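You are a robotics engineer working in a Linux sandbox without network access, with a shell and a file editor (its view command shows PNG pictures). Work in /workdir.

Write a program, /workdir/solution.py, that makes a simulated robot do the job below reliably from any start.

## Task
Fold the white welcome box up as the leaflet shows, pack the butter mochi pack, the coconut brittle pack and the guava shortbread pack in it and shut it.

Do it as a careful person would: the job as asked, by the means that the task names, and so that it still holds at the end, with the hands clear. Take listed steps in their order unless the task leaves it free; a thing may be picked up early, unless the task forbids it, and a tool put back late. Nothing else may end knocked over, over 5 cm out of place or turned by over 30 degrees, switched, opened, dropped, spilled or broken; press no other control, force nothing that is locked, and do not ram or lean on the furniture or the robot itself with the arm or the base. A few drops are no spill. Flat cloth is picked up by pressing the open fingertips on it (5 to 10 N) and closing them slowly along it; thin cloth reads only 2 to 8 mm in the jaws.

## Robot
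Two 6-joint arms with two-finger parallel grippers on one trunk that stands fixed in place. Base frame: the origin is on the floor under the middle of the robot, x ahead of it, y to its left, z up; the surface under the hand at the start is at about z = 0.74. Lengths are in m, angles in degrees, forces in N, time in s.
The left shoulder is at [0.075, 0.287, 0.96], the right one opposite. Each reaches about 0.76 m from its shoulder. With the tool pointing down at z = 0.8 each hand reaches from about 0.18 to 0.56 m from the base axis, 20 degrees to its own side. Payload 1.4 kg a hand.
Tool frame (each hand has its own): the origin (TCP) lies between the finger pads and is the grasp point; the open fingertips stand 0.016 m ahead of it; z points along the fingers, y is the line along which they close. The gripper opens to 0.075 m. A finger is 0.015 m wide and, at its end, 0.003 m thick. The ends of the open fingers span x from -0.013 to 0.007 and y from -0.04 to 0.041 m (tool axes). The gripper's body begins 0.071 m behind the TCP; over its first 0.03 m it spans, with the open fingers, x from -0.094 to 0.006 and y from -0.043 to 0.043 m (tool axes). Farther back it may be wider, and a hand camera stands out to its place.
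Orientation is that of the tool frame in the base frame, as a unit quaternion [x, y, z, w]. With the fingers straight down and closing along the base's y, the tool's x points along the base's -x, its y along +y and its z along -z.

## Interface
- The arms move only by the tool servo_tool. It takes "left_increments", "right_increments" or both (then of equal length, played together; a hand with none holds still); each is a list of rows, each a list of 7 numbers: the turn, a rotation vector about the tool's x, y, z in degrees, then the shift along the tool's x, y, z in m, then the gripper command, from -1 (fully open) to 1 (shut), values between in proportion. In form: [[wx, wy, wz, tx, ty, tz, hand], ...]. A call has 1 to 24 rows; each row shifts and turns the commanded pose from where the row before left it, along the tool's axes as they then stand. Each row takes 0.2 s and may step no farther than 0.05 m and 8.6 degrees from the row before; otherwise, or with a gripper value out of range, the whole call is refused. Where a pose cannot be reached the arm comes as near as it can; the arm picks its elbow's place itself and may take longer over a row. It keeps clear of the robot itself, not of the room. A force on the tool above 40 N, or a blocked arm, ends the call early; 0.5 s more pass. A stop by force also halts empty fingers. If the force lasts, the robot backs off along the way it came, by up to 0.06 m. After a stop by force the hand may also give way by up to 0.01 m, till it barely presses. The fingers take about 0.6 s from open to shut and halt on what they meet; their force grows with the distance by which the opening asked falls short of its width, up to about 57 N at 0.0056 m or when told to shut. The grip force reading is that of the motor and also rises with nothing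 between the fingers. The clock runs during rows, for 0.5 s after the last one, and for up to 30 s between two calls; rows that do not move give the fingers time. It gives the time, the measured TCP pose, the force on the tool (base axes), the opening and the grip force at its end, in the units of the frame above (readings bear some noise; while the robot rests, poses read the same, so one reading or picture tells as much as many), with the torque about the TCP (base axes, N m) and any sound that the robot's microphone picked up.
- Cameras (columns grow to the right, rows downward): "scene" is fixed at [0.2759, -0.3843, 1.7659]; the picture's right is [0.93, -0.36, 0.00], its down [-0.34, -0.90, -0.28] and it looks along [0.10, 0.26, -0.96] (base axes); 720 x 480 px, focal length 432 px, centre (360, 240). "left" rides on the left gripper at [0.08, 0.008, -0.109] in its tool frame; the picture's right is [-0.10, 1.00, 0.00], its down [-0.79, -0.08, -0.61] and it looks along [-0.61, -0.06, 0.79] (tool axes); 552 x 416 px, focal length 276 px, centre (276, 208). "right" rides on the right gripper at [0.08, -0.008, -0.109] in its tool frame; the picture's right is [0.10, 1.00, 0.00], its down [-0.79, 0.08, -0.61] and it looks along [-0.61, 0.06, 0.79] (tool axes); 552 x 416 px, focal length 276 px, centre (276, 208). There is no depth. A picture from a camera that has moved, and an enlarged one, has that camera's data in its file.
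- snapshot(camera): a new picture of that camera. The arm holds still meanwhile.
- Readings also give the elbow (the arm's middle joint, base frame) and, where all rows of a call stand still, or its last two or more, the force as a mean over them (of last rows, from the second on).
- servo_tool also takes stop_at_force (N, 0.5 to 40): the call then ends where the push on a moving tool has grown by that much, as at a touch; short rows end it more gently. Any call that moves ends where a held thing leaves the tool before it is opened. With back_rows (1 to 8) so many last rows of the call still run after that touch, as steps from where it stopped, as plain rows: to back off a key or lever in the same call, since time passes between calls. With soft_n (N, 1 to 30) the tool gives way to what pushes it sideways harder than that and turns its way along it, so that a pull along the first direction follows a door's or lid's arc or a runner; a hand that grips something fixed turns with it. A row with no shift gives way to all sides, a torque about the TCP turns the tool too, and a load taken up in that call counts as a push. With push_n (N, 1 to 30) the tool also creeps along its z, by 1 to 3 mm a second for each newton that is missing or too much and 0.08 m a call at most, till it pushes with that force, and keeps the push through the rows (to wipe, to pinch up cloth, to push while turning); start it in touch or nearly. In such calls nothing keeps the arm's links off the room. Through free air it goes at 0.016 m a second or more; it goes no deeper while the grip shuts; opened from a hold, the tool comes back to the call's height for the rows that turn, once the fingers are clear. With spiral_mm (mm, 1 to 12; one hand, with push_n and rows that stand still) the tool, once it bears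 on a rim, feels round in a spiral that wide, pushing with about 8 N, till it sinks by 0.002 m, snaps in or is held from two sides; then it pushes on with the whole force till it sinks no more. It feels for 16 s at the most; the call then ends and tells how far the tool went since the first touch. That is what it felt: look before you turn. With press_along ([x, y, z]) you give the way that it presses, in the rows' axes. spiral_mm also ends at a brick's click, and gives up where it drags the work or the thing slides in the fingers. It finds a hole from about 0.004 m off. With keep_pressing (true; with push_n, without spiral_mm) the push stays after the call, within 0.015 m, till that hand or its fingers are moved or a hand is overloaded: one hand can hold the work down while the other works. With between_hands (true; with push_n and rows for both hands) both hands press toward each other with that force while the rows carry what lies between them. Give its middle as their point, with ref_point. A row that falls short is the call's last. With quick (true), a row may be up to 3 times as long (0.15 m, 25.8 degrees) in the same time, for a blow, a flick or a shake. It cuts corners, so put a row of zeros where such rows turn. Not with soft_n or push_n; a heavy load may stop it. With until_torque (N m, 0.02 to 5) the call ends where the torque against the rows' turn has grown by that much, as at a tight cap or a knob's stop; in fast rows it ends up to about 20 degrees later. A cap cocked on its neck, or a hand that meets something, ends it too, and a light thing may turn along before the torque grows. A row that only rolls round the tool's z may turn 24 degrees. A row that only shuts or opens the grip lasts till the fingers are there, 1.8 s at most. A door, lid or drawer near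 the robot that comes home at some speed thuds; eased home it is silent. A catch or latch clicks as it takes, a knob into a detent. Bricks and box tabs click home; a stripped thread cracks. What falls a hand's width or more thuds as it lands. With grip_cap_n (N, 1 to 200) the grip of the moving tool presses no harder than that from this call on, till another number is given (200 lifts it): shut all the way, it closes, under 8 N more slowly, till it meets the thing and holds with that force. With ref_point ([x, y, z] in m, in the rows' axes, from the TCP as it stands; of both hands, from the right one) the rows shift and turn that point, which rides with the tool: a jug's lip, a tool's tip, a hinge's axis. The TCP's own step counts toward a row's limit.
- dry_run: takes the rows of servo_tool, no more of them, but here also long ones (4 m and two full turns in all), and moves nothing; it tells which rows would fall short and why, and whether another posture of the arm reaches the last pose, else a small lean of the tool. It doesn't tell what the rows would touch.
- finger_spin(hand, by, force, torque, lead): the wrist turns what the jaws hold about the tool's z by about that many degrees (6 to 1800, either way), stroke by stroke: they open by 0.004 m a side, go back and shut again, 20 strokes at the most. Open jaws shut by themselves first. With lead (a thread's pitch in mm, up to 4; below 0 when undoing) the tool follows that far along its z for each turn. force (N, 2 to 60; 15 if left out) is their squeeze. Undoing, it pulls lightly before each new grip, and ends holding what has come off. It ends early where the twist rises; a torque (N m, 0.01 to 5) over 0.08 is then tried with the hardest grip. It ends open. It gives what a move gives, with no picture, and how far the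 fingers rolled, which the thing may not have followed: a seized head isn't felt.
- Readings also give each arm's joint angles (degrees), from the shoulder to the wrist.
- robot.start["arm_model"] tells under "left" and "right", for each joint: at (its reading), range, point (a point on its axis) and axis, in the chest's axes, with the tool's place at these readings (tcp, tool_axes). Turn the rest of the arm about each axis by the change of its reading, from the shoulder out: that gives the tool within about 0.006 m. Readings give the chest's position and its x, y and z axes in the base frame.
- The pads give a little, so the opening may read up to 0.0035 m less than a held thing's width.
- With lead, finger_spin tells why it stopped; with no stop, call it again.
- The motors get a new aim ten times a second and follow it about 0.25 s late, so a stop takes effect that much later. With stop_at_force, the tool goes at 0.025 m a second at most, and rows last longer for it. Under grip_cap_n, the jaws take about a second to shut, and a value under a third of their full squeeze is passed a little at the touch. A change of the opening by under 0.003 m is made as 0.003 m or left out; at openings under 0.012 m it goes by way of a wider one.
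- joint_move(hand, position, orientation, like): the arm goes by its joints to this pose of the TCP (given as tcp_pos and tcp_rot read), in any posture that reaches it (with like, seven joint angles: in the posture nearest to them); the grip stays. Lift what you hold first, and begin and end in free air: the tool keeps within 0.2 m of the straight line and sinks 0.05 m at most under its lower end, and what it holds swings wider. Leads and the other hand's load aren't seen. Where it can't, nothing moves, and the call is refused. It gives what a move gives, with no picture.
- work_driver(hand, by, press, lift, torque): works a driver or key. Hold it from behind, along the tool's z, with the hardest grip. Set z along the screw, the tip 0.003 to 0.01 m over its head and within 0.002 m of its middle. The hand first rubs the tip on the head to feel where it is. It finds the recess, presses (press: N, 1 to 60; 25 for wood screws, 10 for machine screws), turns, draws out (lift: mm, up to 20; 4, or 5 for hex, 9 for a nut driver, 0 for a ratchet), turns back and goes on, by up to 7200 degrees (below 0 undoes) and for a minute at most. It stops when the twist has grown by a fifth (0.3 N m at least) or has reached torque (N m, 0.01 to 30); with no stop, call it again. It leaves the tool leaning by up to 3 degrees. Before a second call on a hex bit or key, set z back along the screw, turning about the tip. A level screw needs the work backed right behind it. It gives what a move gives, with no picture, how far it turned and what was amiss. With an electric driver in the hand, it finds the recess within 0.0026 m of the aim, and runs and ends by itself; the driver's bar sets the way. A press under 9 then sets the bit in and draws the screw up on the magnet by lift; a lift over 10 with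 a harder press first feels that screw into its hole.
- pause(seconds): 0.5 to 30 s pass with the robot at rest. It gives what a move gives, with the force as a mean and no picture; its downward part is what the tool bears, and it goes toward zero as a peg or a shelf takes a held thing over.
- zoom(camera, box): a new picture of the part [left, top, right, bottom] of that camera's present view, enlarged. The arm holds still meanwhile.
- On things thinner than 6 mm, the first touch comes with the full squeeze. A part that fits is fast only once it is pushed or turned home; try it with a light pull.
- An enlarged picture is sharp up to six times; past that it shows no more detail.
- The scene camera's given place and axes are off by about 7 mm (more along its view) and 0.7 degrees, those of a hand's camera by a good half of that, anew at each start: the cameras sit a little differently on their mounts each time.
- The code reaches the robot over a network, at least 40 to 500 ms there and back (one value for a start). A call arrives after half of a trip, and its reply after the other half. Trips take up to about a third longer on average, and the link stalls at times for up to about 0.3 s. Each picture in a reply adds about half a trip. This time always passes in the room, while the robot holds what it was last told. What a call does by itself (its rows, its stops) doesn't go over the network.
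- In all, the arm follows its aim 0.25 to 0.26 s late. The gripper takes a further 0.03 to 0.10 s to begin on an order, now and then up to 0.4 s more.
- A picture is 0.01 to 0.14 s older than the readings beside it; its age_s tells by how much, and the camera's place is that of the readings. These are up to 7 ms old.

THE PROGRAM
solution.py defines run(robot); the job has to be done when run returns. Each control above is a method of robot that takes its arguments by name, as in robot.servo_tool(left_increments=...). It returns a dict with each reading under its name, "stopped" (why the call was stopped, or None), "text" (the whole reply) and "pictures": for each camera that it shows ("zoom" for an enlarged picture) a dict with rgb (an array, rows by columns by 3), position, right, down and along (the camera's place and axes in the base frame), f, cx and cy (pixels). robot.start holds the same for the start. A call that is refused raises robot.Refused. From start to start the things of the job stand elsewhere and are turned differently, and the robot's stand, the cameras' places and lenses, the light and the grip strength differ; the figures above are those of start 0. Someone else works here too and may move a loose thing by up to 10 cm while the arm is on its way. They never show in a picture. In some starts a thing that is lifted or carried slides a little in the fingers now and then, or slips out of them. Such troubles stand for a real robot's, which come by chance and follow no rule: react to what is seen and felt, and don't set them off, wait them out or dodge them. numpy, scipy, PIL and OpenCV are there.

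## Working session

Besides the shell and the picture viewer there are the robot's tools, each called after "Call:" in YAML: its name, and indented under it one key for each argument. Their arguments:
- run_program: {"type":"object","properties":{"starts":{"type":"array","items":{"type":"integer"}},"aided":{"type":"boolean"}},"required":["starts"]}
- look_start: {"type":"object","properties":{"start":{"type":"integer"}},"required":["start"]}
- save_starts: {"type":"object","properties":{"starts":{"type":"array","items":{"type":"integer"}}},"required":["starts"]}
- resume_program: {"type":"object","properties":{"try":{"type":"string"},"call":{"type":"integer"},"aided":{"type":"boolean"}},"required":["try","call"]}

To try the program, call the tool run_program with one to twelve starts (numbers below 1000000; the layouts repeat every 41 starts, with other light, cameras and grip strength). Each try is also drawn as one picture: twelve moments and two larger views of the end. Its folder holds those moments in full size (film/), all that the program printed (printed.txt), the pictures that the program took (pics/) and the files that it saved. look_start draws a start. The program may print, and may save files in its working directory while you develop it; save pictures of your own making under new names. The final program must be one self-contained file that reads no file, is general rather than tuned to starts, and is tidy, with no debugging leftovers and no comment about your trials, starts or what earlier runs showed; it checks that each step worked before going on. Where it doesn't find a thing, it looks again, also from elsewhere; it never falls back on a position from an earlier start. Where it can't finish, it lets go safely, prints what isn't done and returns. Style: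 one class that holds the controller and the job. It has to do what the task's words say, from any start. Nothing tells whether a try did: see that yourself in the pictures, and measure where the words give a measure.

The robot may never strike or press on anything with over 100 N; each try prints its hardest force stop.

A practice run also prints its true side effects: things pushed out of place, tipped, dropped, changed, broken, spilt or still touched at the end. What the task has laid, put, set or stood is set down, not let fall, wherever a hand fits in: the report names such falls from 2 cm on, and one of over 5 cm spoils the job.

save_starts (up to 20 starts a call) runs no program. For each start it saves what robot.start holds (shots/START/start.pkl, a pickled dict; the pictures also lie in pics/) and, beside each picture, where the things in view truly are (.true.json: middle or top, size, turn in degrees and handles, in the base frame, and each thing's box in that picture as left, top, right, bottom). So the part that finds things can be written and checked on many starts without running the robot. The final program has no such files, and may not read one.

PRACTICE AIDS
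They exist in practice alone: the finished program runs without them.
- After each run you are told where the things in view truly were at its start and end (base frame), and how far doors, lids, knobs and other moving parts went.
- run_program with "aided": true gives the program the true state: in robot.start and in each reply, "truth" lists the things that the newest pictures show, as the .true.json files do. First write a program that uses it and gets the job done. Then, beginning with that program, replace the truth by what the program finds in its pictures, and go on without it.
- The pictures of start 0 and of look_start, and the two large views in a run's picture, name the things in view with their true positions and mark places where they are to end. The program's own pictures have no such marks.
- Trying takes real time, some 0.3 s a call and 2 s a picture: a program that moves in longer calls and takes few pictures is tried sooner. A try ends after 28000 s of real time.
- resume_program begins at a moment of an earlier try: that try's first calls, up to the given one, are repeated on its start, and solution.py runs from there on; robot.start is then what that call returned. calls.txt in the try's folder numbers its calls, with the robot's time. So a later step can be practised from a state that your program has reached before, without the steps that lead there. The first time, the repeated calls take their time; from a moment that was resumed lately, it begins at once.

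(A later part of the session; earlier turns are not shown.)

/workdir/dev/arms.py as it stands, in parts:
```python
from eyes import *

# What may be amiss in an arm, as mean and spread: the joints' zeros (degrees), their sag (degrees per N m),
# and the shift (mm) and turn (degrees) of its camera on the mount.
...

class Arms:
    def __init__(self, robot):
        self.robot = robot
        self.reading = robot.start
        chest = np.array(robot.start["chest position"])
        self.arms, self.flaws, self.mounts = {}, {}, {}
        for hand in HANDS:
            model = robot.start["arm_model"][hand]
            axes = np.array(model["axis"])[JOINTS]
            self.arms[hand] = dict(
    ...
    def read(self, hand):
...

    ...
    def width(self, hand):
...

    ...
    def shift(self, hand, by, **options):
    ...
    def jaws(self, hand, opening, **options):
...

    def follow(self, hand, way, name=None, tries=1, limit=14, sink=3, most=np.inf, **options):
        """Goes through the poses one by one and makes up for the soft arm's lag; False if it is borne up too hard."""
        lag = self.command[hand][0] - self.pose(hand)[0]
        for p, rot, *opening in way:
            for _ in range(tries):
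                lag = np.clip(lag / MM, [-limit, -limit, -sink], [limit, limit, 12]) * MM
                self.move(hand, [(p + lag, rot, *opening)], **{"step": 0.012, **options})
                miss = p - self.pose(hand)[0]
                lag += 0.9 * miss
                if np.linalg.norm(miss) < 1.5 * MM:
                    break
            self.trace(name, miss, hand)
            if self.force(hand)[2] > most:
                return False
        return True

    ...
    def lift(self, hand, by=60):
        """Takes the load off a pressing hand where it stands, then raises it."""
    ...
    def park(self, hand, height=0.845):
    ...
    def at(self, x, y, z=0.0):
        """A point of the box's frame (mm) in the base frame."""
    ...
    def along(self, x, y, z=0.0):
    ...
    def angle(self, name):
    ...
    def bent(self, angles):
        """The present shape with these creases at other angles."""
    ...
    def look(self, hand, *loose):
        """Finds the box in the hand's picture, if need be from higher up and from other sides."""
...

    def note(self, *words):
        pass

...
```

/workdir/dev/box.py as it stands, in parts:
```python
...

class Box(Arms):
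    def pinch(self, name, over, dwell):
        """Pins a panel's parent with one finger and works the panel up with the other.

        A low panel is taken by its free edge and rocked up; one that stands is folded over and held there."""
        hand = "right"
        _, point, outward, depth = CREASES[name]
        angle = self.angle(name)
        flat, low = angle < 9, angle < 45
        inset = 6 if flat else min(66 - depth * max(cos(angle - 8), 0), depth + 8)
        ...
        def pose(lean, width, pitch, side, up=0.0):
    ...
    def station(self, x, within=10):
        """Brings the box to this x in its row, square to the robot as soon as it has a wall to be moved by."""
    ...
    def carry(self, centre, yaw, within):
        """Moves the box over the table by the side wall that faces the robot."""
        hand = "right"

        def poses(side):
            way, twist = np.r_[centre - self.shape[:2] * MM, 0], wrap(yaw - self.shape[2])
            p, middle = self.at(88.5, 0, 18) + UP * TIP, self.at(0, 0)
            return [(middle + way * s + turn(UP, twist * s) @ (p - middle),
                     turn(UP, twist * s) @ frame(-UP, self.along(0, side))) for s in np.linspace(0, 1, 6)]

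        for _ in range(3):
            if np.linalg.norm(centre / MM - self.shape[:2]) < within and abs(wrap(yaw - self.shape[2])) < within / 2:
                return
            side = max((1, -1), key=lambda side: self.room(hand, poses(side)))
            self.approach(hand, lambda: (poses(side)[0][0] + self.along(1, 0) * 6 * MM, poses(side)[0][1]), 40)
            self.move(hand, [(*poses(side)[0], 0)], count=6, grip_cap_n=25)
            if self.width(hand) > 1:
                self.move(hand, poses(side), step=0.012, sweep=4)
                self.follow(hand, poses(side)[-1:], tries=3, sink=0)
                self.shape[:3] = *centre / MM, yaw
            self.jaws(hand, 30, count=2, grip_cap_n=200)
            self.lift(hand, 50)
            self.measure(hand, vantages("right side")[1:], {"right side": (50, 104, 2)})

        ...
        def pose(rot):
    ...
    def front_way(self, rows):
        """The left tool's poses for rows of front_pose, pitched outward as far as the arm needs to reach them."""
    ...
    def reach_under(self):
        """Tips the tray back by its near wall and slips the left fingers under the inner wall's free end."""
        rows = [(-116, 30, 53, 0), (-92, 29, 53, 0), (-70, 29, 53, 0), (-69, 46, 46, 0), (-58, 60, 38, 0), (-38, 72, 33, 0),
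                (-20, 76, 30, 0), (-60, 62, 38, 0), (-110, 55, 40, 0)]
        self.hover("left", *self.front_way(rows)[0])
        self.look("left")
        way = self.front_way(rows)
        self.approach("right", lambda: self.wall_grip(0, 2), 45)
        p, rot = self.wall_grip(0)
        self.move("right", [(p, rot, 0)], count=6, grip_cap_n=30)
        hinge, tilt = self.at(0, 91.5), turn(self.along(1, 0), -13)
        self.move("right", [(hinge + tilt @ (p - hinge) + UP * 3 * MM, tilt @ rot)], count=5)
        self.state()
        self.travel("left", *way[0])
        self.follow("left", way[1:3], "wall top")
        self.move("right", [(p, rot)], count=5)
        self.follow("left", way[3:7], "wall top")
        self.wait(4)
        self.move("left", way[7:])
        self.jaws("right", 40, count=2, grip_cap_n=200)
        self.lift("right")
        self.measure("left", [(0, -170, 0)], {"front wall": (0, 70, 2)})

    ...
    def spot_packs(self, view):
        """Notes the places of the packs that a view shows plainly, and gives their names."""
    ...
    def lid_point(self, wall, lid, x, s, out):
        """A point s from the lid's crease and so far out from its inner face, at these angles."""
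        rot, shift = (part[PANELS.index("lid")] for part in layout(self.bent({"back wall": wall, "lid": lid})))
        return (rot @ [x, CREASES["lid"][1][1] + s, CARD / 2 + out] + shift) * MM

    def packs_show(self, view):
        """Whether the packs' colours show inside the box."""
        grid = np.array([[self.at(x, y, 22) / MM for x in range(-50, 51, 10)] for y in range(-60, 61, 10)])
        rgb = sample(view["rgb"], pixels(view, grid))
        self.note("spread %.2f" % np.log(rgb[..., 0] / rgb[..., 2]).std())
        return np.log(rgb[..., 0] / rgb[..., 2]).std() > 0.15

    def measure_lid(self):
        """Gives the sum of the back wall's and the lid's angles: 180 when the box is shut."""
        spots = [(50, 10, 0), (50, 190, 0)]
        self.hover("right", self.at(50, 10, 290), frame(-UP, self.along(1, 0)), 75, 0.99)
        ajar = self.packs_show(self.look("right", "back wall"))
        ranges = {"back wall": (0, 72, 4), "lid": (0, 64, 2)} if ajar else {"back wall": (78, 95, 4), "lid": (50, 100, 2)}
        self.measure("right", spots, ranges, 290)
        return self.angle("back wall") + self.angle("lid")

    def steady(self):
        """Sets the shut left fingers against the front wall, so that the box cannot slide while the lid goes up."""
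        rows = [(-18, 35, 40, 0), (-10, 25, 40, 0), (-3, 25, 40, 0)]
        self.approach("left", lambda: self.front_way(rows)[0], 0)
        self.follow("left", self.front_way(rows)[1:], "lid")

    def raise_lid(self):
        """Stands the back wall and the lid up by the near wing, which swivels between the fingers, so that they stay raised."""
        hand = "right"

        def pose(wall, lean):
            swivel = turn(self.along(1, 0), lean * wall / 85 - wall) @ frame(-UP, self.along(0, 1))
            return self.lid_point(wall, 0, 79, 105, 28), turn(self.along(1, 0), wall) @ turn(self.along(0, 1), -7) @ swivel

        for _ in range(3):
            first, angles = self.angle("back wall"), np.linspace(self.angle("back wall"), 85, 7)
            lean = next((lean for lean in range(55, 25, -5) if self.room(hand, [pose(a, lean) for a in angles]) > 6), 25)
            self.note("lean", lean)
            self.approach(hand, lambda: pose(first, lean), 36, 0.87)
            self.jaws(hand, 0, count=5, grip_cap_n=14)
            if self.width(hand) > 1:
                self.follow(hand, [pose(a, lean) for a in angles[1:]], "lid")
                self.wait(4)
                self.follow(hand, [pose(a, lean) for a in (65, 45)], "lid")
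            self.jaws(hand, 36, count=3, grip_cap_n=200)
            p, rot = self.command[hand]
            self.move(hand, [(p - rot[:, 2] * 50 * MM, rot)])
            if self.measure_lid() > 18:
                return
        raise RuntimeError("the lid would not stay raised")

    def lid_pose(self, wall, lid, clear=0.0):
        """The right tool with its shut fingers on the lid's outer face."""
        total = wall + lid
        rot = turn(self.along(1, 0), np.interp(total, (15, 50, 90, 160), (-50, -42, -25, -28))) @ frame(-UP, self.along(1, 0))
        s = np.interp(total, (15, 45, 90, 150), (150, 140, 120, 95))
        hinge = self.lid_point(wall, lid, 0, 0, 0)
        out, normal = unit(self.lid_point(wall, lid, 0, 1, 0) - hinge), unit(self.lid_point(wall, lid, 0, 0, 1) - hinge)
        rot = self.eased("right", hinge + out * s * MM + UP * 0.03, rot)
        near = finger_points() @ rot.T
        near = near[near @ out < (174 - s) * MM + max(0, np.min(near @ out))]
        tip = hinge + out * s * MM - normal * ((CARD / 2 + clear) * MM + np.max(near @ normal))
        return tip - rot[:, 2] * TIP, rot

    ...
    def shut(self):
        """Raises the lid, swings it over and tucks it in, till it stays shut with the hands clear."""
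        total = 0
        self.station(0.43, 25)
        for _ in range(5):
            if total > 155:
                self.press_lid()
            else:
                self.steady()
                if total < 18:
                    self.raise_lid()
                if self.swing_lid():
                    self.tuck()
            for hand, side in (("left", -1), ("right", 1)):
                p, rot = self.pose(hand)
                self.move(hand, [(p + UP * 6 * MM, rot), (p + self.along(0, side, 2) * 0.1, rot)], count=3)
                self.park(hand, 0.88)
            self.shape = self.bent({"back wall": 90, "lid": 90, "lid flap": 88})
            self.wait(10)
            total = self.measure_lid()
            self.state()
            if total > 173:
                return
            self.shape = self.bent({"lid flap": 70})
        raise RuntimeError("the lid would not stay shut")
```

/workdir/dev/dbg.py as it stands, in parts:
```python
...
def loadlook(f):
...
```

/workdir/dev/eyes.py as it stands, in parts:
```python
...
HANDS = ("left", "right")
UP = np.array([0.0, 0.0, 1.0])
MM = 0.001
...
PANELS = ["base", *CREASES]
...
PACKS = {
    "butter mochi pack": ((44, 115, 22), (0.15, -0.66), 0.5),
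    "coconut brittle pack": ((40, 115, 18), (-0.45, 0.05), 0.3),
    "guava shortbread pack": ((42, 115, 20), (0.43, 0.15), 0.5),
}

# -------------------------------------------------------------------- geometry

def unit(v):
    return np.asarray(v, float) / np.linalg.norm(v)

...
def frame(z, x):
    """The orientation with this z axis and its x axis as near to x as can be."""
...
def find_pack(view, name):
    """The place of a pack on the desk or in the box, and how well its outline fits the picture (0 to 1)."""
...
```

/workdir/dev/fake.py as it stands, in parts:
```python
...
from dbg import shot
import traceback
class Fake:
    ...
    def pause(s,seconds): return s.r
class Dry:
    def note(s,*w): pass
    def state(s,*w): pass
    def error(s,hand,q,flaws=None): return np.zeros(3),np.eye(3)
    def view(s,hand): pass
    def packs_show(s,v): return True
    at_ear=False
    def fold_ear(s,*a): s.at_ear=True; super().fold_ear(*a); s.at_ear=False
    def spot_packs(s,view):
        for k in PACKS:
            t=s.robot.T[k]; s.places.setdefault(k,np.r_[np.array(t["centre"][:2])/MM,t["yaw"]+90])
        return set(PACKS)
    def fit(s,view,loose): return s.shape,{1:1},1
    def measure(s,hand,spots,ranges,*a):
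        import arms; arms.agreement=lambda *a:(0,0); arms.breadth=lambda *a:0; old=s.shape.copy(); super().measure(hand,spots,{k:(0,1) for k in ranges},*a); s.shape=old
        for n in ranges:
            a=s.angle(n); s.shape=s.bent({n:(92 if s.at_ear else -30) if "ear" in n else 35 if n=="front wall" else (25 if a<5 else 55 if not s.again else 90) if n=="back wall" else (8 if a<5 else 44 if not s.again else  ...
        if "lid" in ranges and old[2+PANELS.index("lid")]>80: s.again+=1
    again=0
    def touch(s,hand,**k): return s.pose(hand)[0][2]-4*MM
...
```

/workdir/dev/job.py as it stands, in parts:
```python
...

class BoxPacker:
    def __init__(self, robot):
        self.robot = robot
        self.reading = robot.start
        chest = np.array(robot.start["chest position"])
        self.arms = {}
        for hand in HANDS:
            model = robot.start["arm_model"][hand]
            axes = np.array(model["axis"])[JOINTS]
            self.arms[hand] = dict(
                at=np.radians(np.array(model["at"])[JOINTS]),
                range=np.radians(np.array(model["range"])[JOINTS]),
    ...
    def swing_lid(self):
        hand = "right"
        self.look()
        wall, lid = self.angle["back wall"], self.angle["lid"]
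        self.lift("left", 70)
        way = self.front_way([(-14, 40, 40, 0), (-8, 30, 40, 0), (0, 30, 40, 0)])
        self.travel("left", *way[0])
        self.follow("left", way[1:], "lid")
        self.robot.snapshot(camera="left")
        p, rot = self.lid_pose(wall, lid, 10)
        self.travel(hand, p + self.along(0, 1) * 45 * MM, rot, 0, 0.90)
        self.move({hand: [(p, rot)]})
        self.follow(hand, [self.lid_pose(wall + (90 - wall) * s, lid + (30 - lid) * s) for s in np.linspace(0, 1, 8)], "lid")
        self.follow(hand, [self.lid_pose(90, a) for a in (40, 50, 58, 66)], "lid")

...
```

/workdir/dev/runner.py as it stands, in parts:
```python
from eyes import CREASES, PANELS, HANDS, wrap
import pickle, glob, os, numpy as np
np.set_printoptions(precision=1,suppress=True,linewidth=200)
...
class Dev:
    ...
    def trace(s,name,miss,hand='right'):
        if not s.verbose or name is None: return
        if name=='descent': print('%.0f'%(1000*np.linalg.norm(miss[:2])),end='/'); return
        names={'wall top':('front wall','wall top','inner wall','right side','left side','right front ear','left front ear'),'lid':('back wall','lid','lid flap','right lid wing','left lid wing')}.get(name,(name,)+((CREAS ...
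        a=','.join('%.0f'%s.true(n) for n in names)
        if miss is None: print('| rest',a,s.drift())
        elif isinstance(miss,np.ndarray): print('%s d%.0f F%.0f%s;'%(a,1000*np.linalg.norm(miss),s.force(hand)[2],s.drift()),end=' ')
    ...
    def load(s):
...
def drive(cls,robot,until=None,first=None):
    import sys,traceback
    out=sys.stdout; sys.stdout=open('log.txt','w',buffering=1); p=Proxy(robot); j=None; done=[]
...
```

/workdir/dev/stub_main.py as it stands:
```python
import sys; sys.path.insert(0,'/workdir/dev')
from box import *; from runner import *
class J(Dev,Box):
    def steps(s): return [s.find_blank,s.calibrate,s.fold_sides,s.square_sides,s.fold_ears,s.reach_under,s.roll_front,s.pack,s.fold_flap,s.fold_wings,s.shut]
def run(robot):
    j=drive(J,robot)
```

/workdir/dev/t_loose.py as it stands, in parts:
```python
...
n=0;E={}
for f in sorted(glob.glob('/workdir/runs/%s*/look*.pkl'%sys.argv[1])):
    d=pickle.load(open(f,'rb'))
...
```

View /workdir/pics/t.png

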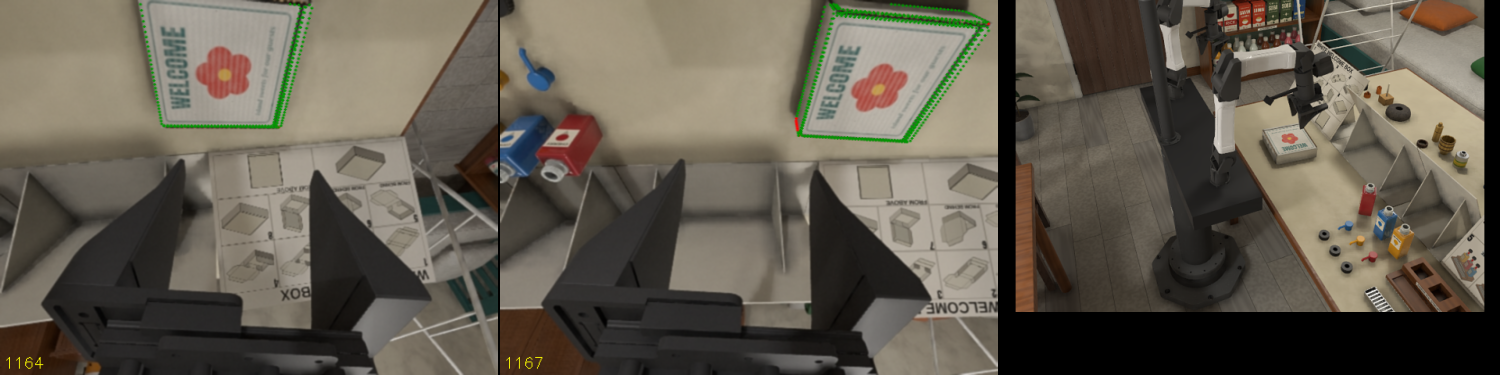

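```bash
cd /workdir/dev; python - <<'E'
s=open('box.py').read()
a=s.index("    def packs_show(self, view):"); b=s.index("    def steady(self):")
s=s[:a]+'''    def measure_lid(self):
        """Gives the sum of the back wall's and the lid's angles: 180 when the box is shut.

        A shut lid's rims lie on the tray's, so it is the packs that tell whether the box is open."""
        self.hover("right", self.at(40, -10, 290), frame(-UP, self.along(1, 0)), 75, 0.99)
        view = self.look("right", "back wall")
        if max(find_pack(view, name)[1] for name in PACKS) > 0.68:
            ranges = {"back wall": (0, 72, 4), "lid": (0, 64, 2)}
        else:
            ranges = {"back wall": (78, 95, 4), "lid": (50, 100, 2)}
        self.measure("right", [(50, 30, 0), (50, 190, 0)], ranges, 290)
        return self.angle("back wall") + self.angle("lid")

'''+s[b:]
s=s.replace("(-50, -42, -25, -28)","(-43, -37, -25, -28)").replace("measure_lid() > 18","measure_lid() > 25").replace("if total < 18:","if total <= 25:")
a=s.index('''            for hand, side in (("left", -1), ("right", 1)):'''); b=s.index('''            self.shape = self.bent({"back wall": 90, "lid": 90, "lid flap": 88})''')
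s=s[:a]+'''            self.lift("left", 70)
            self.park("left", 0.88)
            if total <= 155:
                self.shift("right", self.along(0, 1) * 35 * MM)
                self.lift("right", 80)
            self.park("right", 0.88)
'''+s[b:]
s=s.replace('''        self.hover("left", *self.front_way(rows)[0])
        self.look("left")
''','''        self.station(np.interp(self.row, (-0.26, -0.19), (0.385, 0.415)), 35)
        self.hover("left", *self.front_way(rows)[0])
        self.look("left")
''')
open('box.py','w').write(s)
s=open('fake.py').read()
s=s.replace("\n    def packs_show(s,v): return True","").replace("class Dry:","import box; box.find_pack=lambda v,n:(None,1)\nclass Dry:")
open('fake.py','w').write(s)
E
cat > t_lid.py <<'E'
from dbg import *
import glob,sys
from arms import *
class K(Arms):
    def __init__(s): s.holder=None; s.q=[]
    def hover(s,*a): pass
    def view(s,h): return s.q.pop(0)
for run in sorted(sum([glob.glob('/workdir/runs/%s*'%a) for a in sys.argv[1:]],[])):
    fs=[f for f in sorted(glob.glob(run+'/look*.pkl')) if 'lid' in pickle.load(open(f,'rb'))['loose']][:6]
    for f,g in zip(fs[::2],fs[1::2]):
        d,e=loadlook(f),loadlook(g); j=K(); j.shape=d['prior'].copy(); k=2+PANELS.index('back wall')
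        sh=[find_pack(d['view'],n)[1] for n in PACKS]; j.q=[d['view'],e['view']]
        j.measure('right',[(0,0,0)]*2,{"back wall": (0, 72, 4), "lid": (0, 64, 2)} if max(sh)>0.68 else {"back wall": (78, 95, 4), "lid": (50, 100, 2)})
        print(run[14:],f[-8:-4],np.round(100*np.array(sh)),e['true'][k:k+2],j.shape[k:k+2])
E
(timeout 500 python t_lid.py 091 > /tmp/a.txt; cat /tmp/a.txt) & timeout 500 python t_lid.py 092; wait
```

```text
092_start6 1113 [91. 93. 91.] [32.  -0.8] [28.  4.]
092_start6 1164 [ 0. 67. 52.] [87.4 92.9] [86. 94.]
092_start6 1225 [ 0. 67. 52.] [87.4 92.8] [86. 94.]
091_start0 1263 [94. 91. 91.] [29.5  5.7] [32.  2.]
091_start0 1304 [95. 91. 91.] [21.9  4.1] [24.  0.]
091_start11 1225 [95. 94. 95.] [32.5  2.3] [32.  2.]
091_start11 1268 [95. 93. 93.] [23.8  1.1] [20.  6.]
091_start3 1097 [91. 87. 97.] [19.6 16.8] [12. 24.]
091_start3 1139 [92. 89. 95.] [16.  13.3] [20.  8.]
091_start5 1118 [92. 92. 92.] [30.8  8.6] [28. 12.]
091_start5 1162 [94. 91. 92.] [19.3  6.2] [20.  6.]
091_start6 1110 [93. 93. 91.] [32.2  3.2] [32.  4.]
091_start6 1152 [92. 94. 91.] [22.1  1.6] [ 0. 16.]
```

```bash
cd /workdir/dev; python - <<'E'
import re
s=open('box.py').read()
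s=s.replace('''        view = self.look("right", "back wall")
        if max(find_pack(view, name)[1] for name in PACKS) > 0.68:''','''        if len(self.spot_packs(self.look("right", "back wall"))) > 1:''')
def strip(s):
    out=[]
    for l in s.split('\n'):
        if 'self.follow(' in l: l=re.sub(r', ("descent"|"wall top"|"lid"|name)(?=\)$|, (tries|limit|most))','',l)
        out.append(l)
    return '\n'.join(out)
s=strip(s)
s+='''
    # ---------------------------------------------------------------- the job

    def let_go(self):
        """Opens both hands a little where they are and takes them away."""
        for hand in HANDS:
            self.sent[hand], self.command[hand] = self.read(hand), self.pose(hand)
            self.jaws(hand, self.width(hand) + 10, count=4)
            self.lift(hand, 80)
        for hand in HANDS:
            self.park(hand, 0.9)

    def work(self):
        stages = {"folding the box up": (self.find_blank, self.calibrate, self.fold_sides, self.square_sides,
                                         self.fold_ears, self.reach_under, self.roll_front),
                  "packing it": (self.pack,),
                  "shutting it": (self.fold_flap, self.fold_wings, self.shut)}
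        for done, steps in enumerate(stages.values()):
            try:
                for step in steps:
                    step()
            except (RuntimeError, self.robot.Refused) as trouble:
                print("Not done: %s (%s)." % (", ".join(list(stages)[done:]), trouble))
                self.let_go()
                return
        print("The box is folded, packed and shut.")
'''
s=s.replace('''            if total > 173:
                return''','''            if total > 173:
                self.park("right", 0.95)
                return''')
open('box.py','w').write(s)
s=open('arms.py').read()
s=strip(s).replace("def follow(self, hand, way, name=None, tries","def follow(self, hand, way, tries").replace("self.trace(name, miss, hand)\n            if self.force","self.trace(None, miss, hand)\n            if self.force")
open('arms.py','w').write(s)
s=open('runner.py').read()
s=s.replace("        if not s.verbose or name is None: return\n","""        if name is None:
            f=sys._getframe(2); c=f.f_code.co_name
            name=f.f_locals['name'] if c in('bend_over','fold_ear') else 'wall top' if c in('reach_under','roll') else 'descent' if c=='transfer' else 'lid' if c in('raise_lid','swing_lid','tuck','press_lid') else None
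        if not s.verbose or name is None: return
""").replace("import pickle,","import sys, pickle,").replace("    import sys,traceback","    import traceback")
s=s.replace("'lid':('back wall','lid','lid flap','right lid wing','left lid wing')","'lid':('back wall','lid','lid flap')")
open('runner.py','w').write(s)
s=open('fake.py').read()
s=s.replace("import box; box.find_pack=lambda v,n:(None,1)\n","")
open('fake.py','w').write(s)
E
grep -n 'follow(' box.py arms.py | grep -n '"lid")\|"descent"\|"wall top"\|, name)'
cat > build.py <<'E'
import re,ast
eyes,arms,box=(open('/workdir/dev/%s.py'%n).read() for n in ('eyes','arms','box'))
a_top,a_cls=arms.split('class Arms:\n'); b_top,b_cls=box.split('class Box(Arms):\n')
a_top=a_top.replace('from eyes import *\n\n',''); b_top=b_top.replace('from arms import *\n\n\n','')
a_cls=a_cls[:a_cls.index('    def note(self')]
head,rest=eyes.split('\n\n\n# -------------------------------------------------------------------- geometry',1)
src=(head+'\n\n'+a_top.rstrip()+'\n\n\n# -------------------------------------------------------------------- geometry'+rest.rstrip()
     +'\n\n\n# -------------------------------------------------------------------- the gripper\n\n'+b_top
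     +'class BoxPacker:\n    """The controller for both arms, and the job. Places in the box\'s frame and openings are in mm, all else in m."""\n\n'
     +a_cls+'    # ---------------------------------------------------------------- folding\n\n'+b_cls.rstrip()
     +'\n\n\ndef run(robot):\n    BoxPacker(robot).work()\n')
src='\n'.join(l for l in src.split('\n') if not re.match(r'\s*(self\.(note|trace|state)\(|print\(\)|self\.fitted)',l) and not l.endswith('# dev'))
ast.parse(src); open('/workdir/dev/final.py','w').write(src); print(len(src.split('\n')),'lines; long:',[i+1 for i,l in enumerate(src.split('\n')) if len(l)>125])
E
python build.py; cp stub_main.py ../solution.py; (timeout 280 python t_dry.py 7 | cut -c1-150 | head -20) & (timeout 280 python t_dry.py 12 | cut -c1-150 | head -20); wait
```

```text
1595 lines; long: [1240, 1316, 1335, 1449, 1475, 1497, 1523]
== 12 [ 466. -237.  180.]
fold_sides 214 3s; square_sides 274 3s; fold_ears 353 4s; reach_under 374 5s; roll_front 531 6s; b right [0, 0, 0] [315.  -6. 237.] [ 433. -212.  180.
== 7 [ 433. -182.  203.]
fold_sides 137 2s; square_sides 209 3s; fold_ears 288 4s; reach_under 309 4s; roll_front 466 5s; b left [0, 0, 0] [389. 157. 175.] [430. -32. 180.] | 
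```

```bash
cd /workdir/dev; ls -la; wc -l eyes.py arms.py box.py runner.py build.py; cat ../solution.py
```

```text
total 31624
drwxr-xr-x 3 agent agent     4096 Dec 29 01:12 .
drwxr-xr-x 8 agent agent     4096 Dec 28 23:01 ..
drwxr-xr-x 2 agent agent     4096 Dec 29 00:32 __pycache__
-rw-r--r-- 1 agent agent    25054 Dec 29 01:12 arms.py
-rw-r--r-- 1 agent agent    20437 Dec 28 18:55 arms_v1.py
-rw-r--r-- 1 agent agent    23019 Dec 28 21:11 arms_v2.py
-rw-r--r-- 1 agent agent    23852 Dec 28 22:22 arms_v3.py
-rw-r--r-- 1 agent agent    25045 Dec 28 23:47 arms_v4.py
-rw-r--r-- 1 agent agent    40303 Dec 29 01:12 box.py
-rw-r--r-- 1 agent agent    17642 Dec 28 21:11 box_v1.py
-rw-r--r-- 1 agent agent    34411 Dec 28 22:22 box_v2.py
-rw-r--r-- 1 agent agent    35589 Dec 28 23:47 box_v3.py
-rw-r--r-- 1 agent agent     1316 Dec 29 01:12 build.py
-rw-r--r-- 1 agent agent     1657 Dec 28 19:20 dbg.py
-rw-r--r-- 1 agent agent   141967 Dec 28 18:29 errs.pkl
-rw-r--r-- 1 agent agent     2863 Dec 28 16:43 exp_flat.py
-rw-r--r-- 1 agent agent     1503 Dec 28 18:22 exp_views.py
-rw-r--r-- 1 agent agent    20115 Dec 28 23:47 eyes.py
-rw-r--r-- 1 agent agent     3195 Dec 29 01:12 fake.py
-rw-r--r-- 1 agent agent    84323 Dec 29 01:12 final.py
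-rw-r--r-- 1 agent agent    10069 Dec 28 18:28 fit.py
-rw-r--r-- 1 agent agent     1143 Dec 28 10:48 geo.py
-rw-r--r-- 1 agent agent    37090 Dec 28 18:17 job.py
-rw-r--r-- 1 agent agent    29877 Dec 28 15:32 job_v1.py
-rw-r--r-- 1 agent agent    37090 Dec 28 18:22 job_v2.py
-rw-r--r-- 1 agent agent     1575 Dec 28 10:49 kin.py
-rw-r--r-- 1 agent agent     9642 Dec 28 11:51 lib.py
-rw-r--r-- 1 agent agent      556 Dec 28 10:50 mont.py
-rw-r--r-- 1 agent agent  2531328 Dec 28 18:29 mosaic.npy
-rw-r--r-- 1 agent agent      268 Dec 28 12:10 off.py
-rw-r--r-- 1 agent agent     1261 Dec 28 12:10 outline.py
-rw-r--r-- 1 agent agent     1196 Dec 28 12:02 reach.py
-rw-r--r-- 1 agent agent      800 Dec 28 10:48 rect.py
-rw-r--r-- 1 agent agent     6553 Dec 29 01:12 runner.py
-rw-r--r-- 1 agent agent 29027220 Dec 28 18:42 sights.pkl
-rw-r--r-- 1 agent agent      299 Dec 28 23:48 stub_main.py
-rw-r--r-- 1 agent agent     1489 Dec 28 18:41 t_cal.py
-rw-r--r-- 1 agent agent     1348 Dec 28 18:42 t_cal2.py
-rw-r--r-- 1 agent agent     1785 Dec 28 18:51 t_cal3.py
-rw-r--r-- 1 agent agent     1250 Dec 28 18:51 t_cal4.py
-rw-r--r-- 1 agent agent      917 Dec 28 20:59 t_col.py
-rw-r--r-- 1 agent agent     1443 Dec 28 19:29 t_conv.py
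-rw-r--r-- 1 agent agent     3271 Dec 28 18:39 t_design.py
-rw-r--r-- 1 agent agent      670 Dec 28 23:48 t_dry.py
-rw-r--r-- 1 agent agent      990 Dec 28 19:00 t_first.py
-rw-r--r-- 1 agent agent      879 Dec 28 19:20 t_fit.py
-rw-r--r-- 1 agent agent     1802 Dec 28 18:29 t_kin.py
-rw-r--r-- 1 agent agent      831 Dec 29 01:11 t_lid.py
-rw-r--r-- 1 agent agent      481 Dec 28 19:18 t_look.py
-rw-r--r-- 1 agent agent      960 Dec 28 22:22 t_loose.py
-rw-r--r-- 1 agent agent      455 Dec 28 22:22 t_merit.py
-rw-r--r-- 1 agent agent     2075 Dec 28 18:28 t_outline.py
-rw-r--r-- 1 agent agent      687 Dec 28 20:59 t_pack.py
-rw-r--r-- 1 agent agent      783 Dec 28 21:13 t_route.py
-rw-r--r-- 1 agent agent      625 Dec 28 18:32 t_search.py
-rw-r--r-- 1 agent agent      677 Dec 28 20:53 t_shelf.py
-rw-r--r-- 1 agent agent      965 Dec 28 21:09 t_sweep.py
-rw-r--r-- 1 agent agent     1448 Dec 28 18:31 t_tips.py
-rw-r--r-- 1 agent agent      997 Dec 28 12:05 top.py
-rw-r--r-- 1 agent agent     2871 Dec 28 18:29 vis.py
  391 eyes.py
  474 arms.py
  760 box.py
   99 runner.py
   13 build.py
 1737 total
import sys; sys.path.insert(0,'/workdir/dev')
from box import *; from runner import *
class J(Dev,Box):
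    def steps(s): return [s.find_blank,s.calibrate,s.fold_sides,s.square_sides,s.fold_ears,s.reach_under,s.roll_front,s.pack,s.fold_flap,s.fold_wings,s.shut]
def run(robot):
    j=drive(J,robot)
```

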